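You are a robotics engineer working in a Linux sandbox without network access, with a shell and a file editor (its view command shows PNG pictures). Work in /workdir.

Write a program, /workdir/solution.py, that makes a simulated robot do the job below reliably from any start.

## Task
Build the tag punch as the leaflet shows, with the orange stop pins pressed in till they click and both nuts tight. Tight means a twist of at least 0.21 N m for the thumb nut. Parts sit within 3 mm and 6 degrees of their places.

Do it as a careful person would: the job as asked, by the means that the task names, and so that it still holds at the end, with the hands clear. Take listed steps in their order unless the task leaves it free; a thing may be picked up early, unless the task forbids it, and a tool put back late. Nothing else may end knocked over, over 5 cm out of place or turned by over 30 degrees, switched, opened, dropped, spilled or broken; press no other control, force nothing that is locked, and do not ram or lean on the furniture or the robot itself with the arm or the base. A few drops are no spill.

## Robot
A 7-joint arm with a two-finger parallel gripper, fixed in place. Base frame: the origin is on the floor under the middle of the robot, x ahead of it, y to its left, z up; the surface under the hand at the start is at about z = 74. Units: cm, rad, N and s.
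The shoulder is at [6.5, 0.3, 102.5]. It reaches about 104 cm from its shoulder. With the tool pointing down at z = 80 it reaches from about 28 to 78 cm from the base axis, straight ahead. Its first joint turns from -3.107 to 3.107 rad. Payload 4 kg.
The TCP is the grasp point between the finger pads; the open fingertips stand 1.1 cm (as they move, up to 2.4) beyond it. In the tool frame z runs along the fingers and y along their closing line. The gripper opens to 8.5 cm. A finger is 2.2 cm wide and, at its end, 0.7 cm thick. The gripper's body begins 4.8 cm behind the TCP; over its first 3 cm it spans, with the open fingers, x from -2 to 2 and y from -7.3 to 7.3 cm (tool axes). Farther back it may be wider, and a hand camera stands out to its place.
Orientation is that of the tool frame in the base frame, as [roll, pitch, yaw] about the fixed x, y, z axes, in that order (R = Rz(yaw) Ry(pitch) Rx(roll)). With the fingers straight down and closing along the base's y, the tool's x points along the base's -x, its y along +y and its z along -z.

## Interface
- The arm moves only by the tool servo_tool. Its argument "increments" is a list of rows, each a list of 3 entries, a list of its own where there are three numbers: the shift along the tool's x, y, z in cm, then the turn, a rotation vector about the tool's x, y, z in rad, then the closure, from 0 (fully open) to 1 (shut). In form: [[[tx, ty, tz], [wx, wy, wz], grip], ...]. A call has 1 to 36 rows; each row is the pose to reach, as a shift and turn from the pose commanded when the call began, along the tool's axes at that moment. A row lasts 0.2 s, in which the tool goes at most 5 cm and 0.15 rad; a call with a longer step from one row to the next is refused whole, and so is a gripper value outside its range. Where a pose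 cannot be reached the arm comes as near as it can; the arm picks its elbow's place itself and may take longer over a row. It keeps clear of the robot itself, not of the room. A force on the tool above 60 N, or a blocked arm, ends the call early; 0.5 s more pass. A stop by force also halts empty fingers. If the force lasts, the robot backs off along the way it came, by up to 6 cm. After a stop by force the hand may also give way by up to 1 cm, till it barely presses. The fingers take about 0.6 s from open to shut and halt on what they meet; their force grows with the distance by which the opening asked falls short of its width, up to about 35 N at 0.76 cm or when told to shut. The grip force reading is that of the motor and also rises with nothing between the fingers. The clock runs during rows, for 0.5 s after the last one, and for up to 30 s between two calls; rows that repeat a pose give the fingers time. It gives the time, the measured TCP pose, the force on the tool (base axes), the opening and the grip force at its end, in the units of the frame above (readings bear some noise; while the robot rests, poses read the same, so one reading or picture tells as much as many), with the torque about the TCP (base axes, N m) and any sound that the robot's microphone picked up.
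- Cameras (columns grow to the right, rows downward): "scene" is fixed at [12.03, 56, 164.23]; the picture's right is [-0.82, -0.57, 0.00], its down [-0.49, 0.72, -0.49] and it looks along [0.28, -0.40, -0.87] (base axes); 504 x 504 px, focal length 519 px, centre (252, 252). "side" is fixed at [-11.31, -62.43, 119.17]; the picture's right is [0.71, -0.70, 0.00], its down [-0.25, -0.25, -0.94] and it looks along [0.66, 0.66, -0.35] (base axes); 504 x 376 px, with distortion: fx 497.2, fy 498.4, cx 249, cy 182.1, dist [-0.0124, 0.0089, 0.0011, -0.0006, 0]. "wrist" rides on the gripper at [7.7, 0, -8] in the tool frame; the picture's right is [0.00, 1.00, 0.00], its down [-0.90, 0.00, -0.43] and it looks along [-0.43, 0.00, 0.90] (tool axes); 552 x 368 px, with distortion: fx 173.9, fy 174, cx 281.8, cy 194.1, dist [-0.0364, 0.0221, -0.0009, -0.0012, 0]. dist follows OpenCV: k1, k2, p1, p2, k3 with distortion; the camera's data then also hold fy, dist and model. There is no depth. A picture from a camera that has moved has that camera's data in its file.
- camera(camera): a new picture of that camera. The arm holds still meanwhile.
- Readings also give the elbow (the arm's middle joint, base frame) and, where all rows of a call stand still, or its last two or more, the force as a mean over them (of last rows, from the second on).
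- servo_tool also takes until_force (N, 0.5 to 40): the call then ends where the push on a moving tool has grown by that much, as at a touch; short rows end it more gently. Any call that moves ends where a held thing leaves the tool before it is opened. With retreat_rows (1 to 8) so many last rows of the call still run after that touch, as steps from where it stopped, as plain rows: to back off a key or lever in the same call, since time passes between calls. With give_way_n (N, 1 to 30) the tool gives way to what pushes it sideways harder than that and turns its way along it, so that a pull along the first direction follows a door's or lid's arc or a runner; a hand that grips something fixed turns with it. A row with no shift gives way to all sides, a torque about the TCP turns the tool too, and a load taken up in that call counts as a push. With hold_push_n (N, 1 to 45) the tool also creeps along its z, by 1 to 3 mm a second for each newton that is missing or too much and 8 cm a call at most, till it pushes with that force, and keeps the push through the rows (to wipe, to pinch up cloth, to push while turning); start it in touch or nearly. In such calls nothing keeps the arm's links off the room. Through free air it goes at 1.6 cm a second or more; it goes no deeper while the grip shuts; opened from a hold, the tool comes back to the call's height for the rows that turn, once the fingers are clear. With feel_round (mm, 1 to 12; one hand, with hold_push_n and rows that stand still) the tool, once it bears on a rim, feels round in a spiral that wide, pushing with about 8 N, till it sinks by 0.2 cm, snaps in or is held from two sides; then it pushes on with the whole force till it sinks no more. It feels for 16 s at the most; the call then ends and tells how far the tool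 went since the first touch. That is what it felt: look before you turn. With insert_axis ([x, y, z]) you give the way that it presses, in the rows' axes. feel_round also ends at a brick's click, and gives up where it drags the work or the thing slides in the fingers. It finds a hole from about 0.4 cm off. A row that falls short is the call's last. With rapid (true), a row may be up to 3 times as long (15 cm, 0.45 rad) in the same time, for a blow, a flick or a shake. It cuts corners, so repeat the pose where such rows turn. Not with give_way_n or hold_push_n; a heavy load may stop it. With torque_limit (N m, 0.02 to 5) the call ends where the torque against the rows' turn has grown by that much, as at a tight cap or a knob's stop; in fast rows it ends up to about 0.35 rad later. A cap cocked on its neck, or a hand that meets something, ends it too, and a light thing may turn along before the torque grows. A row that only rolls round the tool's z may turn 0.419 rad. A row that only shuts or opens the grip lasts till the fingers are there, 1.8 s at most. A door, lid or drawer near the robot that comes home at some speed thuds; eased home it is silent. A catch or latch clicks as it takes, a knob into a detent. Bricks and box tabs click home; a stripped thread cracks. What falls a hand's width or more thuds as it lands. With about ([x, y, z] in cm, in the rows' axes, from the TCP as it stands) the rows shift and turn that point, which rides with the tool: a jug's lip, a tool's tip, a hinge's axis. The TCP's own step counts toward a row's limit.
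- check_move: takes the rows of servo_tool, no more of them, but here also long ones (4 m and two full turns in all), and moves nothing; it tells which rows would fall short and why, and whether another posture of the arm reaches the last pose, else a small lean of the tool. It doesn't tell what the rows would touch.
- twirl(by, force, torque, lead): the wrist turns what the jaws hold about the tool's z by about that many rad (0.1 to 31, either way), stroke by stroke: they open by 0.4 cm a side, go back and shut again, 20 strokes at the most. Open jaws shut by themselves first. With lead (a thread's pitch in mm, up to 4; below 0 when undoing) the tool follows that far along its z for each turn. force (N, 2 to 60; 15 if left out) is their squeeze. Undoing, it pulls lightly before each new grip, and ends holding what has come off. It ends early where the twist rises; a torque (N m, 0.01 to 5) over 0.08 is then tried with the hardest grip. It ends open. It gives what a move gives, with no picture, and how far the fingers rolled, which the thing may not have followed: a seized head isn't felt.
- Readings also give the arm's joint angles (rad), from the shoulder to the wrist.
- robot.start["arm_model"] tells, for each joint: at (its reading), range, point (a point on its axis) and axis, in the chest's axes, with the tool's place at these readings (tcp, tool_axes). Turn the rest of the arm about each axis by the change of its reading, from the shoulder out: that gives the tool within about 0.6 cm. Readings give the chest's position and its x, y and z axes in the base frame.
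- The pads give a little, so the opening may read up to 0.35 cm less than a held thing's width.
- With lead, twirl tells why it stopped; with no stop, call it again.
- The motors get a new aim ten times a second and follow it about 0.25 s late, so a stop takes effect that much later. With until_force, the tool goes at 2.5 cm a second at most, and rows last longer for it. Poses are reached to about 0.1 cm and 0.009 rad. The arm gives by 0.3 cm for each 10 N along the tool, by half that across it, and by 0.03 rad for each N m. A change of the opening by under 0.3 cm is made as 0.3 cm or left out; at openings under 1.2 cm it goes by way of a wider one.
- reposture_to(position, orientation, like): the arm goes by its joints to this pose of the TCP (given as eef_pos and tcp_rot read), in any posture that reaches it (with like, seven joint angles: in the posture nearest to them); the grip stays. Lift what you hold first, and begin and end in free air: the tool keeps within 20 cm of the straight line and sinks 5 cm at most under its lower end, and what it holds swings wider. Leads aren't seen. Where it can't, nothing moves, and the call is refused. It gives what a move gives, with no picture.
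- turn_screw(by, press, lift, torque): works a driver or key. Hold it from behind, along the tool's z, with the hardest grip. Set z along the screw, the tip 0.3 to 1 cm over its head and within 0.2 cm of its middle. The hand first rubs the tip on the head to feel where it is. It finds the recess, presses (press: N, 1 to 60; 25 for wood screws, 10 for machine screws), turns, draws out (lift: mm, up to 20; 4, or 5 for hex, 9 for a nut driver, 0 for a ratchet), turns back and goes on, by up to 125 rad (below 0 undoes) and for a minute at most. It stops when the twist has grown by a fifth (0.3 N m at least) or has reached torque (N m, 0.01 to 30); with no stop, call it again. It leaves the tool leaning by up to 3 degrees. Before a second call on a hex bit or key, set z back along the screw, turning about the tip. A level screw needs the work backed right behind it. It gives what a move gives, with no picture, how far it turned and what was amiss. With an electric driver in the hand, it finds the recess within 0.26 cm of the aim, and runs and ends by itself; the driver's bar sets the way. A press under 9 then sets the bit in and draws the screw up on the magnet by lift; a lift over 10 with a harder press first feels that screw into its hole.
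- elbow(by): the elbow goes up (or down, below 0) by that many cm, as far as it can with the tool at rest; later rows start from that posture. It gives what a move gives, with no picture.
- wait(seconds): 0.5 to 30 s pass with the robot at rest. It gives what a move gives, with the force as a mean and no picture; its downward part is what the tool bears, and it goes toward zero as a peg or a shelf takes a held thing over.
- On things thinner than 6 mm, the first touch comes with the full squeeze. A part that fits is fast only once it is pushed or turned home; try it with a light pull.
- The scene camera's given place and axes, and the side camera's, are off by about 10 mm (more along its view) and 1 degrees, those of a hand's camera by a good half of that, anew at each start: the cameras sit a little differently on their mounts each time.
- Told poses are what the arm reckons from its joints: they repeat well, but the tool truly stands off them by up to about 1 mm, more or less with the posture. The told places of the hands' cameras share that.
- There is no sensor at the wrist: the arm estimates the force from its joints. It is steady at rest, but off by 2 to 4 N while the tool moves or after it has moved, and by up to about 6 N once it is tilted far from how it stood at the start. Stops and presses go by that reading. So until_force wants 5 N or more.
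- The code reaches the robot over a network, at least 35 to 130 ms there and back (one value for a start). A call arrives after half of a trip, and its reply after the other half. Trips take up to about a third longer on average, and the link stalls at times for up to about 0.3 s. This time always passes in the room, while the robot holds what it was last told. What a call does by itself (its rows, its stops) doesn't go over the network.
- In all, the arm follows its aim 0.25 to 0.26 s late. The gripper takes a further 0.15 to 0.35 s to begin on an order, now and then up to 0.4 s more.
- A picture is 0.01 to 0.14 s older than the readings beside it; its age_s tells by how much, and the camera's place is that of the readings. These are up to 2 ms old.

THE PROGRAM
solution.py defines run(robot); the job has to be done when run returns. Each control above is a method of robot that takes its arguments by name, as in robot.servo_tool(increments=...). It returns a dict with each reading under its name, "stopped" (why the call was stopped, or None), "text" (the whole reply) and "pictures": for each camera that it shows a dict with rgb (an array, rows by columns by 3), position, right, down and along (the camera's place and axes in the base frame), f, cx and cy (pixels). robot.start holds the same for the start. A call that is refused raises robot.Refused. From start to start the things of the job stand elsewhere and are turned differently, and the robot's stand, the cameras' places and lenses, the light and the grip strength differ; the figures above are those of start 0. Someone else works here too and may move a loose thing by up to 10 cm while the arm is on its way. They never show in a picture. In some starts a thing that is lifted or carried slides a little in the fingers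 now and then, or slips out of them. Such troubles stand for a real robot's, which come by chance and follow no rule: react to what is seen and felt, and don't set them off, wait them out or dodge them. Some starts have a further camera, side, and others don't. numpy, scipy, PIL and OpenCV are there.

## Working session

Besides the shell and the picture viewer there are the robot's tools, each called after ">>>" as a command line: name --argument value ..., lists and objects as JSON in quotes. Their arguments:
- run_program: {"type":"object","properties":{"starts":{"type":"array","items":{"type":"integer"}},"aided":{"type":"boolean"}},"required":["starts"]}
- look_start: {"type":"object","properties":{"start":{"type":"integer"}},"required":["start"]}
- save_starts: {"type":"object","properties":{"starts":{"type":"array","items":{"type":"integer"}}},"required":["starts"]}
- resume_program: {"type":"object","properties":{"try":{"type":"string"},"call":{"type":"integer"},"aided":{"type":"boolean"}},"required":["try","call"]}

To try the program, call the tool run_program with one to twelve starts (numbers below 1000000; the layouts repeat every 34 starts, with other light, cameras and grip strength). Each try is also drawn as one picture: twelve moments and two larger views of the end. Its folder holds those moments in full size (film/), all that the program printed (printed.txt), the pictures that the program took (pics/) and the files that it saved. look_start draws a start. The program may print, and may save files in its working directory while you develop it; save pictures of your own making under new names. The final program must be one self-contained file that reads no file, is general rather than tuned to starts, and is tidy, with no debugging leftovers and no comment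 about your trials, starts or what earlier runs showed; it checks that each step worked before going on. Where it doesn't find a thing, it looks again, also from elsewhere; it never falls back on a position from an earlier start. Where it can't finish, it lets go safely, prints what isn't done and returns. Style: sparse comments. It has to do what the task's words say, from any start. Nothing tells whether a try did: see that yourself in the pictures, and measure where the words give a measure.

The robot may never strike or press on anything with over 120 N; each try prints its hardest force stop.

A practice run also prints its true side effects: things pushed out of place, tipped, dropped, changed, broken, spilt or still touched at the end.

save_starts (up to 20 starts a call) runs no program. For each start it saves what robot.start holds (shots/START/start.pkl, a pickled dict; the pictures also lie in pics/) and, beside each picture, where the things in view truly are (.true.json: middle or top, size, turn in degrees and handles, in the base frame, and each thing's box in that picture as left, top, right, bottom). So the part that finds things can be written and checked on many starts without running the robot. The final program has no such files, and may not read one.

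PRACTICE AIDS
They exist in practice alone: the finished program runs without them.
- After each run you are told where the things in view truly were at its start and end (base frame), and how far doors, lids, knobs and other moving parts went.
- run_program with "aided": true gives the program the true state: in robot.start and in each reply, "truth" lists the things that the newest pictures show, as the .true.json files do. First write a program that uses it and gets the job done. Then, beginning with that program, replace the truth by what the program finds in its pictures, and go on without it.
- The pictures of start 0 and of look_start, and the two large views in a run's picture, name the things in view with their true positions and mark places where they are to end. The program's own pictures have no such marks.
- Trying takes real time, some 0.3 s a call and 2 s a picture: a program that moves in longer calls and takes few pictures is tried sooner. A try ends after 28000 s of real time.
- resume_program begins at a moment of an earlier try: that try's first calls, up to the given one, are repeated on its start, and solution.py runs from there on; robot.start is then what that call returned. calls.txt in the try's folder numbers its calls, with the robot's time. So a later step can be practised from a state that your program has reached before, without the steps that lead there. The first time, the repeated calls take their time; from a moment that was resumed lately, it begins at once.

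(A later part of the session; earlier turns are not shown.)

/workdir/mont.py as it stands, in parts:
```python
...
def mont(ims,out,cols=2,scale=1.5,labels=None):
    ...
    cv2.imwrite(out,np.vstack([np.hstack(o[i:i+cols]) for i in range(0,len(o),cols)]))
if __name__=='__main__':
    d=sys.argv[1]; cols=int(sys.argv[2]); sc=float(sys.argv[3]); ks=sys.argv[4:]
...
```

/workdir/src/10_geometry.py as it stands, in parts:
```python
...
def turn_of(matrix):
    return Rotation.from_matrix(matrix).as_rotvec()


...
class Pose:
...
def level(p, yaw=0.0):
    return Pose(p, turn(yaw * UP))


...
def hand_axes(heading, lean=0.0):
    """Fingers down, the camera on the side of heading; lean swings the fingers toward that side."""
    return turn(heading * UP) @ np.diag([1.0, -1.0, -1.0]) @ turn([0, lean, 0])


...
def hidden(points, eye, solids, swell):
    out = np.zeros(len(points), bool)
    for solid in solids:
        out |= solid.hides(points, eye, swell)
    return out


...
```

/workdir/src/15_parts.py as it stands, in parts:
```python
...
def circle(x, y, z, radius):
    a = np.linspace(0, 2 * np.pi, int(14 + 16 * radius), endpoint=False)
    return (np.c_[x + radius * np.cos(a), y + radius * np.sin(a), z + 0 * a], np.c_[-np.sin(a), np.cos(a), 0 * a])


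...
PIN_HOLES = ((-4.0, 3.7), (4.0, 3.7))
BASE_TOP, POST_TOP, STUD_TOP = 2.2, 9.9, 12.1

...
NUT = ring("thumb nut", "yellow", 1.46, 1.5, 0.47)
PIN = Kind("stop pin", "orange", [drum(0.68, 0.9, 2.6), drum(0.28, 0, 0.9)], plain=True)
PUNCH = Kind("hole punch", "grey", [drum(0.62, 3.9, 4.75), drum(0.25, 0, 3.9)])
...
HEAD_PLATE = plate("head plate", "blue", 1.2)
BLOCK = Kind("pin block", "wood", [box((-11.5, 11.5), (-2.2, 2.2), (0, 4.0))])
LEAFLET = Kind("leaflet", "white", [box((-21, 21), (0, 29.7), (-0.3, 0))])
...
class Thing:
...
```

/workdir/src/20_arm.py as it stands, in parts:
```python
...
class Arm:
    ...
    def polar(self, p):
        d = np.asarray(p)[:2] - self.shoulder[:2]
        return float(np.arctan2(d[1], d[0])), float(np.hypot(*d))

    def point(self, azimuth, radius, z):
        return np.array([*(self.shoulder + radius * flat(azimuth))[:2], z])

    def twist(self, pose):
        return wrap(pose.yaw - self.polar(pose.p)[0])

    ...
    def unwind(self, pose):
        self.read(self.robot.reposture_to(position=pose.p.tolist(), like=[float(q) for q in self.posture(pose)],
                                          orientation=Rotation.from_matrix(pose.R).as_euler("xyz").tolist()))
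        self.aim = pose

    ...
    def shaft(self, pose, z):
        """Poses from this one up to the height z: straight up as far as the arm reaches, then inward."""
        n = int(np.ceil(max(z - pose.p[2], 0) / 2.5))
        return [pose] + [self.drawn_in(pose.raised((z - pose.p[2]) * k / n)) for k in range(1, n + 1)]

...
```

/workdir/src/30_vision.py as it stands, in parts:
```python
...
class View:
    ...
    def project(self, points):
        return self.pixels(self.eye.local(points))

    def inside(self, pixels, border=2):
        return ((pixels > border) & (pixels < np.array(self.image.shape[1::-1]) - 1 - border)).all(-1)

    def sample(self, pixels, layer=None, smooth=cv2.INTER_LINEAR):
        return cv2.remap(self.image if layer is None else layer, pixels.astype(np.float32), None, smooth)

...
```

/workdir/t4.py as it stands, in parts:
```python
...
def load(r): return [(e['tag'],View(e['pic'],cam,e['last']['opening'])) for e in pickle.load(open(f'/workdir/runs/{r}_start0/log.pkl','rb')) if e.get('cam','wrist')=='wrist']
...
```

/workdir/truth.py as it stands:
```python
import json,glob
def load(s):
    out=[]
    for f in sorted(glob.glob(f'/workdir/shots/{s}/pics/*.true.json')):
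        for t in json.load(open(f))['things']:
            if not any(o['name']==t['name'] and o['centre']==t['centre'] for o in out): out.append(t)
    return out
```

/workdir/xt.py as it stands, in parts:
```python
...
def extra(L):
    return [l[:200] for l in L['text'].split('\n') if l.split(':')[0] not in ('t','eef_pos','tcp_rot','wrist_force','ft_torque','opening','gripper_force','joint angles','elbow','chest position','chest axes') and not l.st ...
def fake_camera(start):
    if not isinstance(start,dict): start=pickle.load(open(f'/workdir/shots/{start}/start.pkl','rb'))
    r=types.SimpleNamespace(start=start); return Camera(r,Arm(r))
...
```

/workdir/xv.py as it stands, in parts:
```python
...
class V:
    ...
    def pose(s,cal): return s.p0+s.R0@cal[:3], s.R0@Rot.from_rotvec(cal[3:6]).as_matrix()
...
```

>>> resume_program --try "017_start0" --call 699

```text
start 0: the program ran to its end; ended at 1469 s after 67 calls; force stops 0; side effects: none; picture: runs/018_start0/film.png
truly, at the start (base frame, cm): punch base middle [47.1, 12.1, 80.1], turned -106.0 degrees; die plate middle [39.1, 40.4, 75.6], turned 3.0 degrees; stripper plate middle [39.2, -19.3, 75.6], turned 15.0 degrees; punch plate middle [38.7, 48.2, 75.6], turned 3.0 degrees; head plate middle [49.6, -29.8, 75.6], turned -31.0 degrees; die button middle [43.4, 25.9, 74.9], turned -74.0 degrees; hole punch middle [29.9, -1.4, 76.4], turned -9.0 degrees; die button middle [36.8, 5.5, 74.9], turned -19.0 degrees; hole punch middle [36.9, -8.1, 76.4], turned -45.0 degrees; die button middle [35.8, 11.7, 74.9], turned 170.0 degrees; hole punch middle [52.7, -1.5, 76.4], turned 91.0 degrees; spacer collar middle [42.3, 30.1, 74.4], turned -177.0 degrees; rubber spring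 middle [58.5, 5.4, 75.2], turned -40.0 degrees; washer middle [57.6, 40.2, 75.3], turned -91.0 degrees; spacer collar middle [50.4, 31.3, 74.4], turned 1.0 degrees; rubber spring middle [58.5, 12.4, 75.2], turned -116.0 degrees
truly, at the end (base frame, cm): punch base middle [47.0, 12.1, 80.1], turned -106.0 degrees; die plate middle [46.5, 12.3, 76.6], turned -106.0 degrees; stripper plate middle [46.5, 12.3, 78.2], turned -106.0 degrees; punch plate middle [46.5, 12.3, 81.4], turned -106.0 degrees; head plate middle [46.4, 12.3, 83.3], turned -106.0 degrees; rubber spring middle [48.7, 19.8, 79.8], turned -88.0 degrees; washer middle [48.6, 19.8, 84.1], turned -153.0 degrees; rubber spring middle [44.2, 4.8, 79.8], turned -179.0 degrees; washer middle [44.2, 4.8, 84.1], turned -137.0 degrees; thumb nut middle [48.7, 19.8, 85.1], turned 31.0 degrees; thumb nut middle [44.3, 4.8, 85.1], turned 40.0 degrees; stop pin middle [48.9, 7.4, 76.7], turned -96.0 degrees; punch block middle [51.1, -9.6, 76.2], turned -96.0 degrees; tag punch leaflet middle [73.8, 19.1, 87.3], turned -93.0 degrees; plate rest middle [40.2, -23.0, 74.6], turned -75.0 degrees; washer rest middle [57.5, 37.2, 74.5], turned -91.0 degrees
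meas 0.02 (0.002 0.23) (0.004 0.22) (0.012 0.41) (0.014 0.34) (0.021 0.41) (0.030 0.50) (0.031 0.33) (0.038 0.46) (0.045 0.53) (0.051 0.50) (0.054 0.45) (0.059 0.50) (0.065 0.53) (0.071 0.54) ['mean force: [0.0, 0.83, 1.9]']
[0.44, 0.382, 0.012, 1.271, -0.007, 1.491, -0.195]
1149.0
pick thumb nut room 1.4 sup 0.86 0.74 d [0.084 0.01 ] open 2.96 rel [ 0.06  -0.01   2.686] F [1.3 0.  4.2]
   lift inhand [-0.031  0.066  2.686] turn [-0.001  0.011 -0.   ] sup 0.78 open 2.96
   base [-0.071 -0.02 ] 0.0019 0.99
   base [ 0.006 -0.014] -0.0012 1.0
   hover inhand [-0.056  0.069  2.686] turn [-0.007  0.019  0.   ] sup 0.76 open 2.96
   dn 0.0:(-0.2 0.8 0.7)F3,-2,4 -0.1:(-0.3 0.9 0.4)F4,-0,5 -0.3:(-0.4 0.9 0.7)F3,-1,5 -0.4:(-0.2 0.8 0.0)F3,-2,3 -0.6:(-0.2 0.8 1.5)F1,-3,6 -0.8:(-0.2 0.8 3.0)F1,-3,9
[ 7.82   0.087 13.36 ] 1238.8 None 16.057 [0.965, 0.738, 1.311, 1.991, -0.812, 1.087, -3.067]
[ 7.786 -0.048 13.09 ] 1298.5 None 12.566 [0.956, 0.744, 1.304, 1.993, -0.82, 1.091, -3.058]
[ 7.783  0.035 12.91 ] 1351.4 the twist at the wrist rose to the torque asked for 8.762 [0.764, 0.552, 0.916, 1.986, -0.564, 0.894, -2.157]
meas 0.01 (0.001 0.20) (0.005 0.23) (0.009 0.19) (0.012 0.16) (0.023 0.20) (0.024 0.28) (0.033 0.28) (0.035 0.36) (0.043 0.35) (0.045 0.38) (0.052 0.43) (0.059 0.30) (0.066 0.38) (0.069 0.33) ['mean force: [-0.06, 0.39, 3.85]']
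0.4 [ 7.769  0.083 12.92 ] 1383.0 ['fingers rolled: 0.017', 'strokes: 2', 'stopped: the twist at the wrist rose to the torque asked for']
0.5 [ 7.758  0.048 12.96 ] 1412.5 ['fingers rolled: 3.002', 'strokes: 4']
0.7 [ 7.802  0.04  13.01 ] 1441.6 ['fingers rolled: 3.002', 'strokes: 3']
1.0 [ 7.739 -0.03  13.03 ] 1467.2 ['fingers rolled: 3.002', 'strokes: 3']
   base [ 0.052 -0.032] -0.0032 0.94
```

```bash
cd /workdir
sed -i 's/drum(0.68, 0.9, 2.6), drum(0.28, 0, 0.9)/drum(0.68, 0.8, 2.6), drum(0.28, 0, 0.8)/; s/(-2.2, 2.2), (0, 4.0)/(-2.2, 2.2), (0, 4.4)/; s/= 2.2, 9.9, 12.1$/= 2.2, 9.9, 12.15/' src/15_parts.py
cat > solution.py <<'E'
import sys; sys.path.insert(0,'/workdir')
from xt import *
def run(robot):
    a=Arm(robot); log=[]
    a.run(a.shaft(a.aim,110))
    poses=[Pose(a.point(az,38,108),hand_axes(az)) for az in np.radians([-45,-12,21,54,87])]+[Pose(a.point(az,56,108),hand_axes(az,.45)) for az in np.radians([87,54,21,-12,-45])]
    az=a.polar(a.aim.p)[0]
    a.unwind(Pose(a.point(az,42,110),hand_axes(az))); t=a.reply['t']
    for p in poses:
        ok=a.run(a.arc(a.aim,p)+[p]); log.append(robot.camera(camera='wrist')['pictures']['wrist'])
        if not ok: print(extra(a.reply))
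    pickle.dump(dict(start=robot.start,pics=log),open('survey.pkl','wb')); print(t,a.reply['joint angles'])
E
```

```text
(no output)
```

>>> run_program --starts '[1,2,3,4,5,6,8,10,13,16]'

```text
start 1: the program ran to its end; ended at 37 s after 22 calls; force stops 0; side effects: none; picture: runs/019_start1/film.png
truly, at the start (base frame, cm): punch base middle [35.4, 39.0, 80.1], turned -45.0 degrees; die plate middle [8.9, 55.1, 75.6], turned 43.0 degrees; stripper plate middle [54.9, 13.5, 75.6], turned 69.0 degrees; punch plate middle [3.5, 60.8, 75.6], turned 43.0 degrees; head plate middle [65.3, 8.6, 75.7], turned -94.0 degrees; die button middle [34.6, 11.8, 74.9], turned 154.0 degrees; hole punch middle [30.3, 28.4, 76.4], turned -148.0 degrees; die button middle [38.3, 24.5, 74.9], turned 82.0 degrees; hole punch middle [16.5, 33.7, 76.4], turned -113.0 degrees; die button middle [45.0, 46.9, 74.9], turned -75.0 degrees; hole punch middle [63.2, 33.6, 76.4], turned 31.0 degrees; spacer collar middle [35.1, 21.5, 74.4], turned 107.0 degrees; rubber spring middle [39.4, 47.5, 75.2], turned 32.0 degrees; washer middle [30.7, 58.3, 75.3], turned -58.0 degrees; spacer collar middle [28.2, 22.6, 74.4], turned 117.0 degrees; rubber spring middle [25.0, 66.2, 75.2], turned 149.0 degrees
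truly, at the end (base frame, cm): punch base middle [35.4, 39.0, 80.1], turned -45.0 degrees; die plate middle [8.9, 55.1, 75.6], turned 43.0 degrees; stripper plate middle [54.9, 13.5, 75.6], turned 69.0 degrees; punch plate middle [3.5, 60.8, 75.6], turned 43.0 degrees; head plate middle [65.3, 8.6, 75.7], turned -94.0 degrees; die button middle [34.6, 11.8, 74.9], turned 154.0 degrees; hole punch middle [30.3, 28.4, 76.4], turned -148.0 degrees; die button middle [38.3, 24.5, 74.9], turned 82.0 degrees; hole punch middle [16.5, 33.7, 76.4], turned -113.0 degrees; die button middle [45.0, 46.9, 74.9], turned -75.0 degrees; hole punch middle [63.2, 33.6, 76.4], turned 31.0 degrees; spacer collar middle [35.1, 21.5, 74.4], turned 107.0 degrees; rubber spring middle [39.4, 47.5, 75.2], turned 32.0 degrees; washer middle [30.7, 58.3, 75.3], turned -58.0 degrees; spacer collar middle [28.2, 22.6, 74.4], turned 117.0 degrees; rubber spring middle [25.0, 66.2, 75.2], turned 149.0 degrees
8.0 [-0.333, 0.311, 0.63, 1.525, -0.29, 0.927, 0.234]

start 2: the program ran to its end; ended at 37 s after 22 calls; force stops 0; side effects: none; picture: runs/019_start2/film.png
truly, at the start (base frame, cm): punch base middle [26.0, 36.5, 80.1], turned -44.0 degrees; die plate middle [17.4, 50.6, 75.6], turned 47.0 degrees; stripper plate middle [54.1, 15.2, 75.6], turned 45.0 degrees; punch plate middle [11.7, 56.0, 75.6], turned 47.0 degrees; head plate middle [51.6, 4.7, 75.5], turned -133.0 degrees; die button middle [50.5, 34.6, 74.9], turned 153.0 degrees; hole punch middle [64.5, 23.5, 76.4], turned 173.0 degrees; die button middle [23.6, 26.2, 74.9], turned -140.0 degrees; hole punch middle [33.9, 13.5, 76.4], turned -86.0 degrees; die button middle [41.6, 5.1,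 74.9], turned -92.0 degrees; hole punch middle [36.3, 47.9, 76.4], turned 123.0 degrees; spacer collar middle [27.7, 72.4, 74.4], turned -170.0 degrees; rubber spring middle [12.5, 36.6, 75.2], turned 125.0 degrees; washer middle [28.7, 58.2, 75.3], turned -46.0 degrees; spacer collar middle [39.0, 21.5, 74.4], turned -129.0 degrees; rubber spring middle [17.5, 30.7, 75.2], turned 159.0 degrees
truly, at the end (base frame, cm): punch base middle [26.0, 36.5, 80.1], turned -44.0 degrees; die plate middle [17.4, 50.6, 75.6], turned 47.0 degrees; stripper plate middle [54.1, 15.2, 75.6], turned 45.0 degrees; punch plate middle [11.7, 56.0, 75.6], turned 47.0 degrees; head plate middle [51.6, 4.7, 75.5], turned -133.0 degrees; die button middle [50.5, 34.6, 74.9], turned 153.0 degrees; hole punch middle [64.5, 23.5, 76.4], turned 173.0 degrees; die button middle [23.6, 26.2, 74.9], turned -140.0 degrees; hole punch middle [33.9, 13.5, 76.4], turned -86.0 degrees; die button middle [41.6, 5.1, 74.9], turned -92.0 degrees; hole punch middle [36.3, 47.9, 76.4], turned 123.0 degrees; spacer collar middle [27.7, 72.4, 74.4], turned -170.0 degrees; rubber spring middle [12.5, 36.6, 75.2], turned 125.0 degrees; washer middle [28.7, 58.2, 75.3], turned -46.0 degrees; spacer collar middle [39.0, 21.5, 74.4], turned -129.0 degrees; rubber spring middle [17.5, 30.7, 75.2], turned 159.0 degrees
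7.0 [-0.257, 0.325, 0.744, 1.536, -0.351, 0.929, 0.288]

start 3: the program ran to its end; ended at 36 s after 22 calls; force stops 0; side effects: none; picture: runs/019_start3/film.png
truly, at the start (base frame, cm): punch base middle [44.9, 43.2, 80.1], turned 123.0 degrees; die plate middle [24.2, 58.3, 75.6], turned 56.0 degrees; stripper plate middle [59.3, 21.4, 75.6], turned 39.0 degrees; punch plate middle [17.8, 62.6, 75.6], turned 56.0 degrees; head plate middle [64.0, 8.6, 75.4], turned 15.0 degrees; die button middle [24.6, 38.0, 74.9], turned -133.0 degrees; hole punch middle [34.6, 37.2, 76.4], turned -57.0 degrees; die button middle [20.7, 41.9, 74.9], turned -149.0 degrees; hole punch middle [40.9, 32.8, 76.4], turned 119.0 degrees; die button middle [51.5, 56.0, 74.9], turned -163.0 degrees; hole punch middle [42.5, 23.4, 76.4], turned -116.0 degrees; spacer collar middle [47.4, 59.8, 74.4], turned 76.0 degrees; rubber spring middle [27.3, 49.3, 75.2], turned -141.0 degrees; washer middle [33.1, 71.5, 75.3], turned -45.0 degrees; spacer collar middle [32.3, 34.3, 74.4], turned 39.0 degrees; rubber spring middle [31.7, 80.1, 75.2], turned 127.0 degrees
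truly, at the end (base frame, cm): punch base middle [44.9, 43.2, 80.1], turned 123.0 degrees; die plate middle [24.2, 58.3, 75.6], turned 56.0 degrees; stripper plate middle [59.3, 21.4, 75.6], turned 39.0 degrees; punch plate middle [17.8, 62.6, 75.6], turned 56.0 degrees; head plate middle [64.0, 8.6, 75.4], turned 15.0 degrees; die button middle [24.6, 38.0, 74.9], turned -133.0 degrees; hole punch middle [34.6, 37.2, 76.4], turned -57.0 degrees; die button middle [20.7, 41.9, 74.9], turned -149.0 degrees; hole punch middle [40.9, 32.8, 76.4], turned 119.0 degrees; die button middle [51.5, 56.0, 74.9], turned -163.0 degrees; hole punch middle [42.5, 23.4, 76.4], turned -116.0 degrees; spacer collar middle [47.4, 59.8, 74.4], turned 76.0 degrees; rubber spring middle [27.3, 49.3, 75.2], turned -141.0 degrees; washer middle [33.1, 71.5, 75.3], turned -45.0 degrees; spacer collar middle [32.3, 34.3, 74.4], turned 39.0 degrees; rubber spring middle [31.7, 80.1, 75.2], turned 127.0 degrees
6.7 [-0.267, 0.325, 0.726, 1.531, -0.339, 0.932, 0.274]

start 4: the program ran to its end; ended at 35 s after 22 calls; force stops 0; side effects: none; picture: runs/019_start4/film.png
truly, at the start (base frame, cm): punch base middle [42.4, 43.0, 80.1], turned 76.0 degrees; die plate middle [18.6, 57.1, 75.6], turned 50.0 degrees; stripper plate middle [60.1, 11.9, 75.6], turned 51.0 degrees; punch plate middle [12.6, 62.1, 75.6], turned 50.0 degrees; head plate middle [66.9, 0.1, 75.2], turned 74.0 degrees; die button middle [25.8, 39.7, 74.9], turned 134.0 degrees; hole punch middle [80.7, 25.4, 76.4], turned 77.0 degrees; die button middle [46.9, 26.4, 74.9], turned -43.0 degrees; hole punch middle [27.5, 33.8, 76.4], turned 124.0 degrees; die button middle [31.0, 30.5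, 74.9], turned 36.0 degrees; hole punch middle [63.7, 28.7, 76.4], turned 149.0 degrees; spacer collar middle [28.1, 25.5, 74.4], turned 159.0 degrees; rubber spring middle [37.2, 73.5, 75.2], turned -75.0 degrees; washer middle [35.1, 63.9, 75.3], turned -68.0 degrees; spacer collar middle [21.6, 34.4, 74.4], turned 83.0 degrees; rubber spring middle [27.8, 67.7, 75.2], turned 34.0 degrees
truly, at the end (base frame, cm): punch base middle [42.4, 43.0, 80.1], turned 76.0 degrees; die plate middle [18.6, 57.1, 75.6], turned 50.0 degrees; stripper plate middle [60.1, 11.9, 75.6], turned 51.0 degrees; punch plate middle [12.6, 62.1, 75.6], turned 50.0 degrees; head plate middle [66.9, 0.1, 75.2], turned 74.0 degrees; die button middle [25.8, 39.7, 74.9], turned 134.0 degrees; hole punch middle [80.7, 25.4, 76.4], turned 77.0 degrees; die button middle [46.9, 26.4, 74.9], turned -43.0 degrees; hole punch middle [27.5, 33.8, 76.4], turned 124.0 degrees; die button middle [31.0, 30.5, 74.9], turned 36.0 degrees; hole punch middle [63.7, 28.7, 76.4], turned 149.0 degrees; spacer collar middle [28.1, 25.5, 74.4], turned 159.0 degrees; rubber spring middle [37.2, 73.5, 75.2], turned -75.0 degrees; washer middle [35.1, 63.9, 75.3], turned -68.0 degrees; spacer collar middle [21.6, 34.4, 74.4], turned 83.0 degrees; rubber spring middle [27.8, 67.7, 75.2], turned 34.0 degrees
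8.9 [-0.625, 0.284, 0.229, 1.517, -0.112, 0.899, 0.094]

start 5: the program ran to its end; ended at 37 s after 22 calls; force stops 0; side effects: none; picture: runs/019_start5/film.png
truly, at the start (base frame, cm): punch base middle [20.4, 46.2, 80.1], turned -40.0 degrees; die plate middle [5.2, 61.5, 75.6], turned 33.0 degrees; stripper plate middle [50.0, 20.1, 75.6], turned 49.0 degrees; punch plate middle [1.0, 68.1, 75.6], turned 33.0 degrees; head plate middle [52.9, 7.2, 75.7], turned -109.0 degrees; die button middle [28.4, 24.0, 74.9], turned 86.0 degrees; hole punch middle [58.8, 36.9, 76.4], turned 85.0 degrees; die button middle [33.0, 48.5, 74.9], turned -144.0 degrees; hole punch middle [63.1, 33.1, 76.4], turned 23.0 degrees; die button middle [9.0, 54.5, 74.9], turned 108.0 degrees; hole punch middle [42.7, 54.2, 76.4], turned 147.0 degrees; spacer collar middle [4.1, 39.7, 74.4], turned -155.0 degrees; rubber spring middle [1.8, 45.0, 75.2], turned -108.0 degrees; washer middle [26.9, 75.1, 75.3], turned -56.0 degrees; spacer collar middle [32.4, 60.2, 74.4], turned 149.0 degrees; rubber spring middle [8.2, 44.3, 75.2], turned 137.0 degrees
truly, at the end (base frame, cm): punch base middle [20.4, 46.2, 80.1], turned -40.0 degrees; die plate middle [5.2, 61.5, 75.6], turned 33.0 degrees; stripper plate middle [50.0, 20.1, 75.6], turned 49.0 degrees; punch plate middle [1.0, 68.1, 75.6], turned 33.0 degrees; head plate middle [52.9, 7.2, 75.7], turned -109.0 degrees; die button middle [28.4, 24.0, 74.9], turned 86.0 degrees; hole punch middle [58.8, 36.9, 76.4], turned 85.0 degrees; die button middle [33.0, 48.5, 74.9], turned -144.0 degrees; hole punch middle [63.1, 33.1, 76.4], turned 23.0 degrees; die button middle [9.0, 54.5, 74.9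], turned 108.0 degrees; hole punch middle [42.7, 54.2, 76.4], turned 147.0 degrees; spacer collar middle [4.1, 39.7, 74.4], turned -155.0 degrees; rubber spring middle [1.8, 45.0, 75.2], turned -108.0 degrees; washer middle [26.9, 75.1, 75.3], turned -56.0 degrees; spacer collar middle [32.4, 60.2, 74.4], turned 149.0 degrees; rubber spring middle [8.2, 44.3, 75.2], turned 137.0 degrees
8.3 [-0.34, 0.312, 0.621, 1.525, -0.29, 0.925, 0.236]

start 6: the program ran to its end; ended at 37 s after 22 calls; force stops 0; side effects: none; picture: runs/019_start6/film.png
truly, at the start (base frame, cm): punch base middle [38.9, 42.5, 80.1], turned -45.0 degrees; die plate middle [20.5, 66.3, 75.6], turned 44.0 degrees; stripper plate middle [56.2, 19.5, 75.6], turned 43.0 degrees; punch plate middle [15.1, 71.9, 75.6], turned 44.0 degrees; head plate middle [65.0, 6.9, 75.2], turned -94.0 degrees; die button middle [27.0, 28.1, 74.9], turned -174.0 degrees; hole punch middle [34.7, 35.8, 76.4], turned -50.0 degrees; die button middle [40.7, 55.8, 74.9], turned 35.0 degrees; hole punch middle [48.7, 50.2, 76.4], turned 66.0 degrees; die button middle [9.2, 58.6, 74.9], turned 104.0 degrees; hole punch middle [53.0, 44.5, 76.4], turned -38.0 degrees; spacer collar middle [32.5, 57.5, 74.4], turned -31.0 degrees; rubber spring middle [33.3, 29.5, 75.2], turned 144.0 degrees; washer middle [33.8, 64.7, 75.3], turned -43.0 degrees; spacer collar middle [54.4, 40.0, 74.4], turned -32.0 degrees; rubber spring middle [18.6, 44.2, 75.2], turned 45.0 degrees
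truly, at the end (base frame, cm): punch base middle [38.9, 42.5, 80.1], turned -45.0 degrees; die plate middle [20.5, 66.3, 75.6], turned 44.0 degrees; stripper plate middle [56.2, 19.5, 75.6], turned 43.0 degrees; punch plate middle [15.1, 71.9, 75.6], turned 44.0 degrees; head plate middle [65.0, 6.9, 75.2], turned -94.0 degrees; die button middle [27.0, 28.1, 74.9], turned -174.0 degrees; hole punch middle [34.7, 35.8, 76.4], turned -50.0 degrees; die button middle [40.7, 55.8, 74.9], turned 35.0 degrees; hole punch middle [48.7, 50.2, 76.4], turned 66.0 degrees; die button middle [9.2, 58.6, 74.9], turned 104.0 degrees; hole punch middle [53.0, 44.5, 76.4], turned -38.0 degrees; spacer collar middle [32.5, 57.5, 74.4], turned -31.0 degrees; rubber spring middle [33.3, 29.5, 75.2], turned 144.0 degrees; washer middle [33.8, 64.7, 75.3], turned -43.0 degrees; spacer collar middle [54.4, 40.0, 74.4], turned -32.0 degrees; rubber spring middle [18.6, 44.2, 75.2], turned 45.0 degrees
8.5 [-0.325, 0.305, 0.63, 1.531, -0.279, 0.916, 0.229]

start 8: the program ran to its end; ended at 36 s after 22 calls; force stops 0; side effects: none; picture: runs/019_start8/film.png
truly, at the start (base frame, cm): punch base middle [39.1, 48.3, 80.1], turned -42.0 degrees; die plate middle [18.0, 72.6, 75.6], turned 42.0 degrees; stripper plate middle [61.2, 27.7, 75.6], turned 53.0 degrees; punch plate middle [12.7, 78.4, 75.6], turned 42.0 degrees; head plate middle [60.1, 11.8, 74.6], turned -168.0 degrees; die button middle [24.5, 63.7, 74.9], turned -1.0 degrees; hole punch middle [27.3, 47.0, 76.4], turned 76.0 degrees; die button middle [23.9, 48.9, 74.9], turned 61.0 degrees; hole punch middle [34.3, 28.9, 76.4], turned 92.0 degrees; die button middle [48.9, 21.5, 74.9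], turned 47.0 degrees; hole punch middle [46.4, 18.1, 76.4], turned -57.0 degrees; spacer collar middle [47.6, 54.0, 74.4], turned 60.0 degrees; rubber spring middle [15.5, 46.6, 75.2], turned -13.0 degrees; washer middle [26.9, 71.3, 75.3], turned -42.0 degrees; spacer collar middle [53.6, 49.4, 74.4], turned -54.0 degrees; rubber spring middle [26.6, 55.5, 75.2], turned -79.0 degrees
truly, at the end (base frame, cm): punch base middle [39.1, 48.3, 80.1], turned -42.0 degrees; die plate middle [18.0, 72.6, 75.6], turned 42.0 degrees; stripper plate middle [61.2, 27.7, 75.6], turned 53.0 degrees; punch plate middle [12.7, 78.4, 75.6], turned 42.0 degrees; head plate middle [60.1, 11.8, 74.6], turned -168.0 degrees; die button middle [24.5, 63.7, 74.9], turned -1.0 degrees; hole punch middle [27.3, 47.0, 76.4], turned 76.0 degrees; die button middle [23.9, 48.9, 74.9], turned 61.0 degrees; hole punch middle [34.3, 28.9, 76.4], turned 92.0 degrees; die button middle [48.9, 21.5, 74.9], turned 47.0 degrees; hole punch middle [46.4, 18.1, 76.4], turned -57.0 degrees; spacer collar middle [47.6, 54.0, 74.4], turned 60.0 degrees; rubber spring middle [15.5, 46.6, 75.2], turned -13.0 degrees; washer middle [26.9, 71.3, 75.3], turned -42.0 degrees; spacer collar middle [53.6, 49.4, 74.4], turned -54.0 degrees; rubber spring middle [26.6, 55.5, 75.2], turned -79.0 degrees
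9.0 [-0.592, 0.286, 0.269, 1.517, -0.124, 0.901, 0.099]

start 10: the program ran to its end; ended at 36 s after 22 calls; force stops 0; side effects: none; picture: runs/019_start10/film.png
truly, at the start (base frame, cm): punch base middle [44.8, 46.9, 80.1], turned -48.0 degrees; die plate middle [15.0, 71.3, 75.6], turned 40.0 degrees; stripper plate middle [60.6, 27.8, 75.6], turned 43.0 degrees; punch plate middle [10.0, 77.2, 75.6], turned 40.0 degrees; head plate middle [71.8, 27.0, 75.7], turned 31.0 degrees; die button middle [29.0, 50.5, 74.9], turned 14.0 degrees; hole punch middle [60.4, 9.9, 76.4], turned 126.0 degrees; die button middle [29.7, 41.4, 74.9], turned 57.0 degrees; hole punch middle [43.2, 36.6, 76.4], turned 111.0 degrees; die button middle [26.2, 35.9, 74.9], turned 123.0 degrees; hole punch middle [61.2, 48.0, 76.4], turned 79.0 degrees; spacer collar middle [24.2, 58.4, 74.4], turned -104.0 degrees; rubber spring middle [52.0, 54.2, 75.2], turned 56.0 degrees; washer middle [32.0, 73.3, 75.3], turned -31.0 degrees; spacer collar middle [20.4, 51.3, 74.4], turned 114.0 degrees; rubber spring middle [29.6, 82.1, 75.2], turned 42.0 degrees
truly, at the end (base frame, cm): punch base middle [44.8, 46.9, 80.1], turned -48.0 degrees; die plate middle [15.0, 71.3, 75.6], turned 40.0 degrees; stripper plate middle [60.6, 27.8, 75.6], turned 43.0 degrees; punch plate middle [10.0, 77.2, 75.6], turned 40.0 degrees; head plate middle [71.8, 27.0, 75.7], turned 31.0 degrees; die button middle [29.0, 50.5, 74.9], turned 14.0 degrees; hole punch middle [60.4, 9.9, 76.4], turned 126.0 degrees; die button middle [29.7, 41.4, 74.9], turned 57.0 degrees; hole punch middle [43.2, 36.6, 76.4], turned 111.0 degrees; die button middle [26.2, 35.9, 74.9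], turned 123.0 degrees; hole punch middle [61.2, 48.0, 76.4], turned 79.0 degrees; spacer collar middle [24.2, 58.4, 74.4], turned -104.0 degrees; rubber spring middle [52.0, 54.2, 75.2], turned 56.0 degrees; washer middle [32.0, 73.3, 75.3], turned -31.0 degrees; spacer collar middle [20.4, 51.3, 74.4], turned 114.0 degrees; rubber spring middle [29.6, 82.1, 75.2], turned 42.0 degrees
9.0 [-0.559, 0.286, 0.319, 1.518, -0.154, 0.904, 0.129]

start 13: the program crashed; ended at 1 s after 2 calls; force stops 0; side effects: none; picture: runs/019_start13/film.png
truly, at the start (base frame, cm): punch base middle [39.2, 48.0, 80.1], turned -42.0 degrees; die plate middle [7.1, 70.0, 75.6], turned 47.0 degrees; stripper plate middle [55.7, 25.2, 75.6], turned 31.0 degrees; punch plate middle [1.4, 75.3, 75.6], turned 47.0 degrees; head plate middle [61.7, 19.3, 75.8], turned -138.0 degrees; die button middle [27.9, 27.6, 74.9], turned -55.0 degrees; hole punch middle [23.8, 35.7, 76.4], turned -99.0 degrees; die button middle [11.0, 47.4, 74.9], turned -135.0 degrees; hole punch middle [44.9, 55.5, 76.4], turned 37.0 degrees; die button middle [16.3, 41.9, 74.9], turned 0.0 degrees; hole punch middle [55.2, 45.6, 76.4], turned 159.0 degrees; spacer collar middle [27.7, 67.7, 74.4], turned -86.0 degrees; rubber spring middle [16.2, 53.8, 75.2], turned -133.0 degrees; washer middle [19.1, 64.2, 75.3], turned -58.0 degrees; spacer collar middle [26.4, 32.4, 74.4], turned 142.0 degrees; rubber spring middle [24.2, 44.0, 75.2], turned -144.0 degrees
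truly, at the end (base frame, cm): punch base middle [39.2, 48.0, 80.1], turned -42.0 degrees; die plate middle [7.1, 70.0, 75.6], turned 47.0 degrees; stripper plate middle [55.7, 25.2, 75.6], turned 31.0 degrees; punch plate middle [1.4, 75.3, 75.6], turned 47.0 degrees; head plate middle [61.7, 19.3, 75.8], turned -138.0 degrees; die button middle [27.9, 27.6, 74.9], turned -55.0 degrees; hole punch middle [23.8, 35.7, 76.4], turned -99.0 degrees; die button middle [11.0, 47.4, 74.9], turned -135.0 degrees; hole punch middle [44.9, 55.5, 76.4], turned 37.0 degrees; die button middle [16.3, 41.9, 74.9], turned 0.0 degrees; hole punch middle [55.2, 45.6, 76.4], turned 159.0 degrees; spacer collar middle [27.7, 67.7, 74.4], turned -86.0 degrees; rubber spring middle [16.2, 53.8, 75.2], turned -133.0 degrees; washer middle [19.1, 64.2, 75.3], turned -58.0 degrees; spacer collar middle [26.4, 32.4, 74.4], turned 142.0 degrees; rubber spring middle [24.2, 44.0, 75.2], turned -144.0 degrees
Traceback (most recent call last):
  File "solution.py", line 8, in run
    a.unwind(Pose(a.point(az,42,110),hand_axes(az))); t=a.reply['t']
    ~~~~~~~~^^^^^^^^^^^^^^^^^^^^^^^^^^^^^^^^^^^^^^^^
  File "/workdir/src/20_arm.py", line 60, in unwind
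    self.read(self.robot.reposture_to(position=pose.p.tolist(), like=[float(q) for q in self.posture(pose)],
              ~~~~~~~~~~~~~~~~~~~~~~~^^^^^^^^^^^^^^^^^^^^^^^^^^^^^^^^^^^^^^^^^^^^^^^^^^^^^^^^^^^^^^^^^^^^^^^
Refused: it found no way there; nothing moved

start 16: the program ran to its end; ended at 36 s after 22 calls; force stops 0; side effects: none; picture: runs/019_start16/film.png
truly, at the start (base frame, cm): punch base middle [50.6, -1.8, 80.1], turned 171.0 degrees; die plate middle [43.1, 26.3, 75.6], turned -4.0 degrees; stripper plate middle [45.1, -32.8, 75.6], turned 10.0 degrees; punch plate middle [43.7, 34.1, 75.6], turned -4.0 degrees; head plate middle [44.2, -45.0, 75.2], turned -130.0 degrees; die button middle [34.6, 16.8, 74.9], turned 172.0 degrees; hole punch middle [63.3, -17.4, 76.4], turned 10.0 degrees; die button middle [32.9, 9.0, 74.9], turned 148.0 degrees; hole punch middle [30.9, -5.8, 76.4], turned 21.0 degrees; die button middle [35.2, -21.2, 74.9], turned -160.0 degrees; hole punch middle [36.2, -2.9, 76.4], turned -108.0 degrees; spacer collar middle [29.5, 15.7, 74.4], turned 168.0 degrees; rubber spring middle [65.4, 29.0, 75.2], turned 168.0 degrees; washer middle [55.4, 17.4, 75.3], turned -66.0 degrees; spacer collar middle [29.7, 33.4, 74.4], turned -162.0 degrees; rubber spring middle [39.0, 9.5, 75.2], turned 91.0 degrees
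truly, at the end (base frame, cm): punch base middle [50.6, -1.8, 80.1], turned 171.0 degrees; die plate middle [43.1, 26.3, 75.6], turned -4.0 degrees; stripper plate middle [45.1, -32.8, 75.6], turned 10.0 degrees; punch plate middle [43.7, 34.1, 75.6], turned -4.0 degrees; head plate middle [44.2, -45.0, 75.2], turned -130.0 degrees; die button middle [34.6, 16.8, 74.9], turned 172.0 degrees; hole punch middle [63.3, -17.4, 76.4], turned 10.0 degrees; die button middle [32.9, 9.0, 74.9], turned 148.0 degrees; hole punch middle [30.9, -5.8, 76.4], turned 21.0 degrees; die button middle [35.2, -21.2, 74.9], turned -160.0 degrees; hole punch middle [36.2, -2.9, 76.4], turned -108.0 degrees; spacer collar middle [29.5, 15.7, 74.4], turned 168.0 degrees; rubber spring middle [65.4, 29.0, 75.2], turned 168.0 degrees; washer middle [55.4, 17.4, 75.3], turned -66.0 degrees; spacer collar middle [29.7, 33.4, 74.4], turned -162.0 degrees; rubber spring middle [39.0, 9.5, 75.2], turned 91.0 degrees
9.0 [-0.44, 0.298, 0.482, 1.518, -0.223, 0.92, 0.182]
```

```bash
cd /workdir && python3 - <<'E'
from xt import *
for s in range(34):
    st=pickle.load(open(f'shots/{s}/start.pkl','rb')); a=Arm(types.SimpleNamespace(start=st)); az,r=a.polar(a.pose.p)
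    print(s,np.round(st['joint angles'],1),'az %.2f r %.0f z %.0f tw %.2f'%(az,r,a.pose.p[2],a.twist(a.pose)), end=' | ' if s%2==0 else '\n')
print(st['arm_model']['range'])
E
```

```text
0 [ 2.1 -0.8  1.4  1.6  0.8  1.7  2.5] az -0.16 r 40 z 104 tw -2.98 | 1 [ 1.1  0.3 -0.   1.5  0.   1.3  2. ] az 1.14 r 43 z 104 tw 2.00
2 [ 1.5  0.3  0.1  1.4 -0.   1.4  1.7] az 1.46 r 45 z 106 tw 1.68 | 3 [ 1.5  0.4 -0.   1.4  0.   1.3  1.6] az 1.52 r 45 z 104 tw 1.62
4 [-0.8  0.7 -1.6  1.5  0.7  1.7  2.5] az 0.02 r 40 z 109 tw 3.12 | 5 [ 1.1  0.3 -0.   1.6  0.   1.3  2.1] az 1.07 r 43 z 102 tw 2.07
6 [ 1.   0.3 -0.   1.7  0.   1.2  2.1] az 1.05 r 41 z 100 tw 2.09 | 7 [-0.7  0.4 -1.2  1.6  0.4  1.4  2.6] az 0.17 r 38 z 106 tw 2.97
8 [-0.5  0.5 -1.2  1.3  0.5  1.6  2.5] az 0.20 r 43 z 109 tw 2.94 | 9 [ 0.8  0.2 -0.   1.4  0.   1.5  2.3] az 0.80 r 42 z 109 tw 2.34
10 [-0.1  0.5 -0.8  1.2  0.4  1.6  2.5] az 0.34 r 49 z 109 tw 2.80 | 11 [ 1.6  0.4 -0.   1.4  0.   1.3  1.5] az 1.62 r 46 z 103 tw 1.53
12 [ 0.3  0.5 -0.4  1.2  0.2  1.5  2.5] az 0.54 r 49 z 106 tw 2.61 | 13 [ 1.7  0.2 -0.1  1.5  0.   1.5  1.4] az 1.76 r 38 z 109 tw 1.39
14 [ 0.9  0.3 -0.   1.5  0.   1.4  2.2] az 0.89 r 42 z 106 tw 2.25 | 15 [-0.2  0.6 -0.8  1.4  0.4  1.3  2.5] az 0.30 r 49 z 100 tw 2.84
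16 [ 0.5  0.2 -0.2  1.7  0.   1.3  2.4] az 0.72 r 38 z 104 tw 2.42 | 17 [ 2.2 -0.7  1.5  1.7  0.7  1.5  2.4] az -0.00 r 40 z 102 tw -3.14
18 [ 1.4  0.2 -0.6  1.5  0.1  1.4  1.2] az 1.84 r 39 z 108 tw 1.30 | 19 [ 1.5  0.1 -0.   1.6  0.   1.4  1.6] az 1.50 r 37 z 109 tw 1.64
20 [ 1.3  0.3  0.   1.4 -0.   1.4  1.8] az 1.32 r 44 z 107 tw 1.82 | 21 [ 1.   0.3  0.   1.6 -0.   1.2  2.2] az 0.98 r 42 z 101 tw 2.16
22 [-0.5  0.4 -1.   1.4  0.4  1.5  2.6] az 0.18 r 43 z 108 tw 2.96 | 23 [ 1.5  0.3  0.1  1.4 -0.   1.4  1.8] az 1.42 r 45 z 107 tw 1.73
24 [ 0.2  0.5 -0.5  1.3  0.2  1.4  2.4] az 0.53 r 49 z 103 tw 2.62 | 25 [ 0.6  0.3 -0.2  1.6  0.   1.3  2.4] az 0.73 r 41 z 103 tw 2.41
26 [-0.4  0.4 -1.1  1.5  0.4  1.5  2.4] az 0.33 r 40 z 108 tw 2.81 | 27 [ 1.   0.4 -0.   1.4  0.   1.3  2.1] az 0.99 r 48 z 101 tw 2.15
28 [ 2.1 -0.8  1.4  1.6  0.8  1.7  2.5] az -0.14 r 40 z 106 tw -3.00 | 29 [ 0.2  0.2  0.5  1.6 -0.1  1.3 -2.8] az -0.20 r 40 z 105 tw -2.94
30 [-0.1  0.2 -0.7  1.6  0.1  1.4  2.5] az 0.46 r 37 z 107 tw 2.68 | 31 [ 1.4  0.3 -0.   1.5  0.   1.3  1.7] az 1.45 r 45 z 104 tw 1.69
32 [ 1.2  0.4 -0.   1.4  0.   1.3  1.9] az 1.24 r 47 z 101 tw 1.90 | 33 [-0.   0.3 -0.6  1.6  0.2  1.3  2.5] az 0.44 r 40 z 104 tw 2.70
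[[-3.05433, 3.05433], [-2.19911, 2.19911], [-3.05433, 3.05433], [0.03491, 2.53073], [-3.05433, 3.05433], [-2.04204, 2.04204], [-3.05433, 3.05433]]
```

```bash
cd /workdir
python3 - <<'E'
import pickle,mont,glob
ims=[];lab=[]
for s,k in ((1,3),(2,6),(3,3),(4,6),(5,3),(6,6),(8,3),(10,6),(16,8)):
    d=pickle.load(open(f'runs/019_start{s}/survey.pkl','rb')); ims.append(d['pics'][k]['rgb'][...,::-1].copy()); lab.append(s)
mont.mont(ims,'v/o.png',3,1.15,lab)
E
```

```text
(no output)
```

View /workdir/v/o.png

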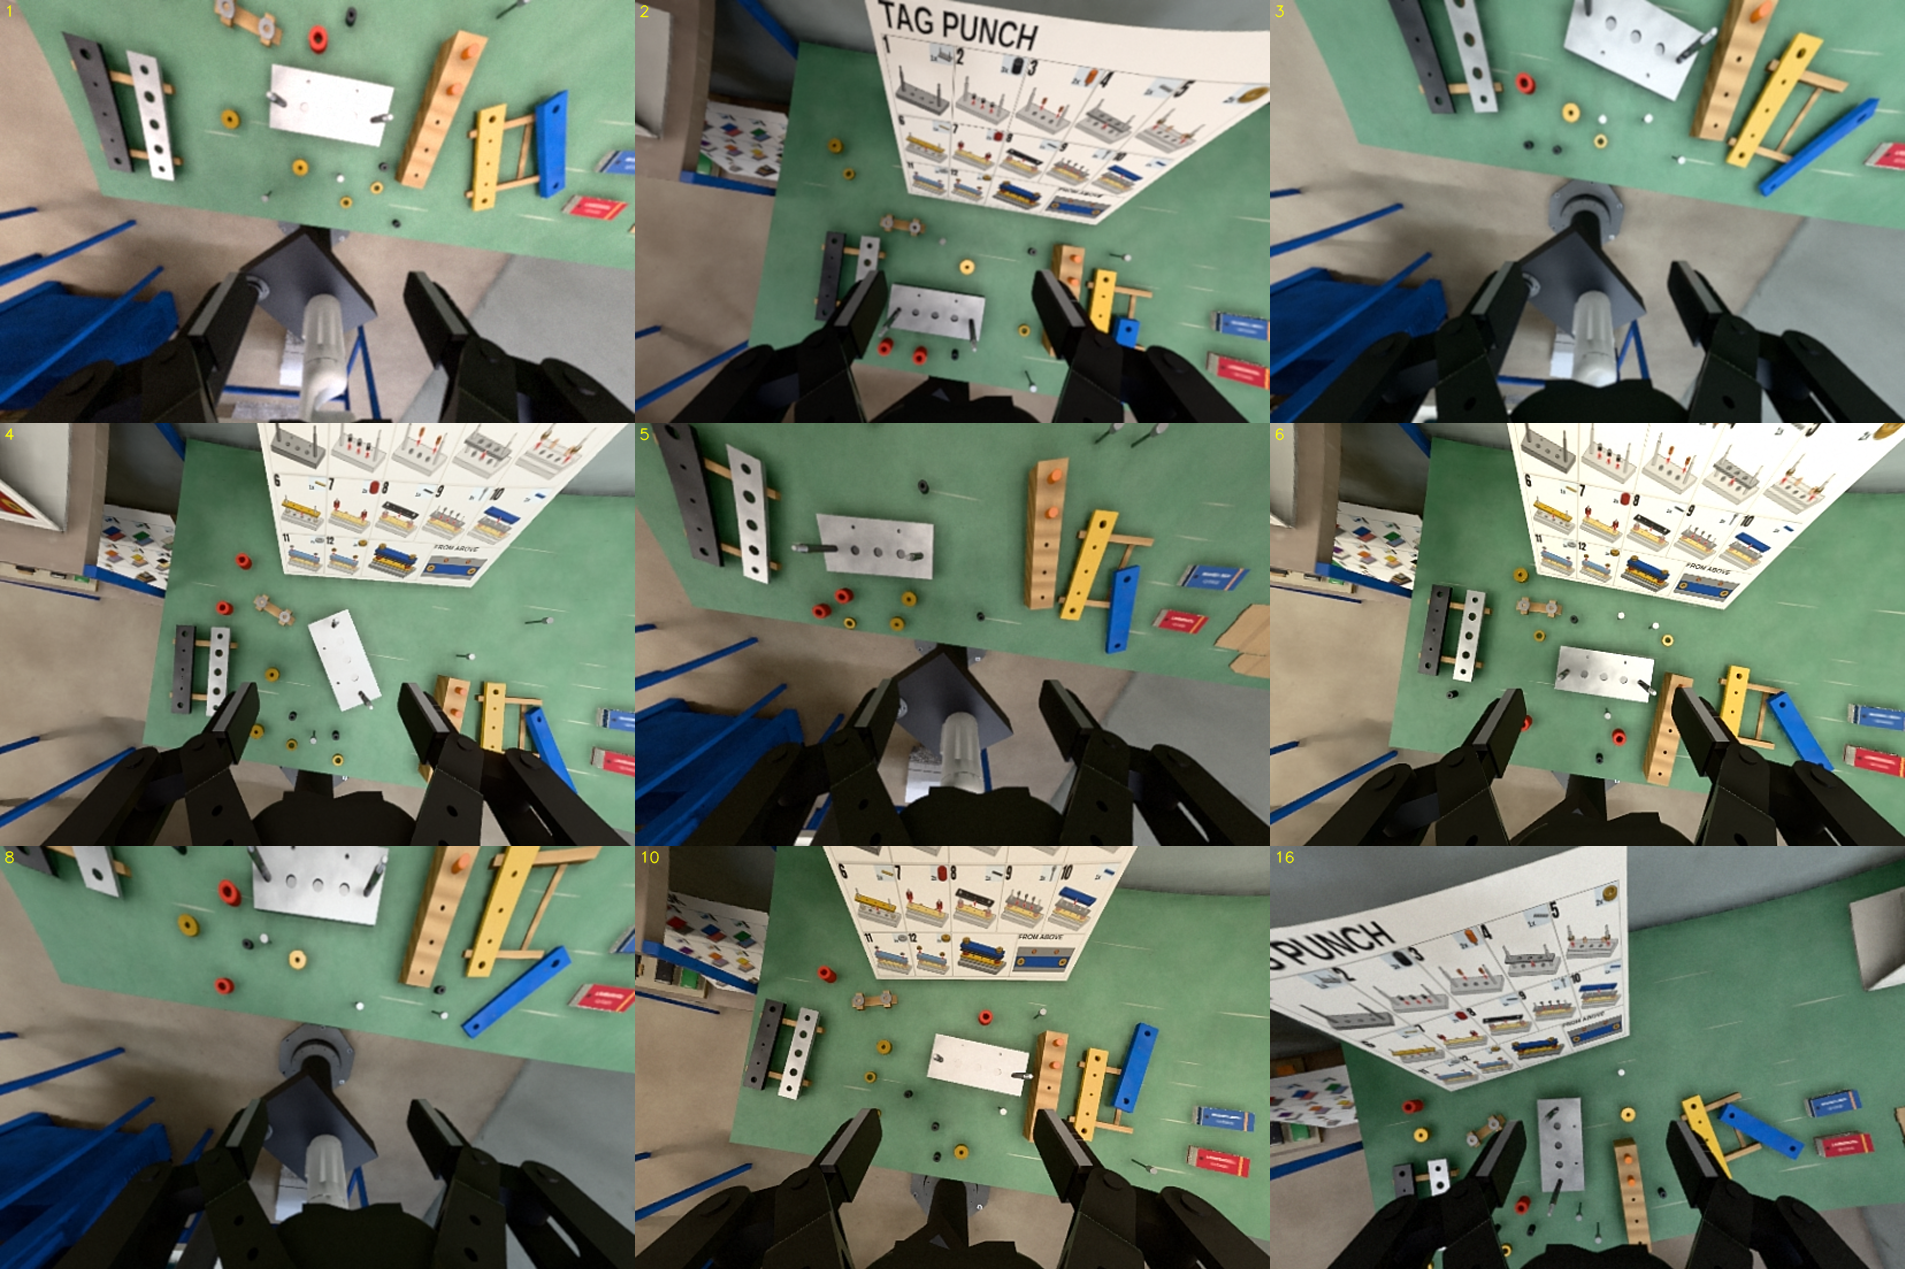

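```bash
cd /workdir && cat > t7.py <<'E'
from xt import *
import truth, matplotlib; matplotlib.use('Agg'); import matplotlib.pyplot as plt
K={k.name:k for k in globals().copy().values() if isinstance(k,Kind)}; K['punch base']=BASE
def true_things(s):
    out=[]
    for t in truth.load(s%34):
        k=K.get(t['name'])
        if k is None: continue
        c=np.array(t['centre']); y=np.radians(t['yaw'])
        p=level((c[0],c[1],74),y)*Pose((0,-.6,0)) if k is BASE else level(c-[0,0,t['size'][2]/2],y)
        out.append(Thing(k,p))
    return out
def survey(s,r='019'):
    d=pickle.load(open(f'runs/{r}_start{s}/survey.pkl','rb')); cam=fake_camera(d['start']); return cam,[View(p,cam,8.5) for p in d['pics']]
if __name__=='__main__':
  data={}
  for s in (1,2,3,4,5,6,8,10,16):
    cam,vs=survey(s); T=true_things(s); b=T[0]
    p,sup=fit(BASE,b.pose,vs,[.1,.1,.1,.003,.003,.01],reaches=(8,6,4,3,2,1.5,1.5),calibrate=True)
    tabs=[]
    for v in vs:
        im=v.light; g=(im[...,1]>1.35*im[...,0])&(im[...,1]>1.2*im[...,2])&(im[...,1]>.04); tab=np.median(im[g],0); tabs.append(tab)
        def add(n,P):
            u=v.project(P); ok=v.inside(u)&~hidden(P,v.eye.p,v.fingers,.2)
            if ok.any(): data.setdefault(n,[]).append(np.log((v.sample(u[ok][None],v.light)[0]+.002)/tab))
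        for t in T:
            k=t.kind
            if k is HEAD_PLATE and abs(t.pose.p[2]-75.2)>.3 and abs(t.pose.p[2]-74)>.1: continue
            add(k.name,t.pose.at(circle(0,0,k.height,(k.width/2+k.holes[0][2])/2 if k.holes else .2)[0][::3] if k.round else [(x,y,k.height) for x in (-6,-2,2,6) for y in (-1.2,1.2)]))
        data.setdefault('table',[]).append(np.log((im[g][::400]+.002)/tab))
    t=np.array(tabs); print(s,round(sup,2),cam.mount.p,turn_of(cam.mount.R),np.log(t[:,0]/t[:,1]).mean().round(2),np.log(t[:,2]/t[:,1]).mean().round(2),t[:,1].min().round(2),t[:,1].max().round(2))
  f,ax=plt.subplots(1,2,figsize=(18,9))
  for i,(n,d) in enumerate(data.items()):
    d=np.vstack(d); a,b,l=d[:,0]-d[:,1],d[:,2]-d[:,1],d[:,1]; c=plt.cm.tab20(i*3%20)
    ax[0].scatter(a,b,s=5,color=c,label=n); ax[1].scatter(a,l,s=5,color=c)
  ax[0].legend(markerscale=4); ax[0].grid(); ax[1].grid(); plt.tight_layout(); plt.savefig('v/o.png',dpi=90)
E
python3 t7.py
```

```text
Traceback (most recent call last):
  File "/workdir/t7.py", line 2, in <module>
    import truth, matplotlib; matplotlib.use('Agg'); import matplotlib.pyplot as plt
    ^^^^^^^^^^^^^^^^^^^^^^^^
ModuleNotFoundError: No module named 'matplotlib'
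```

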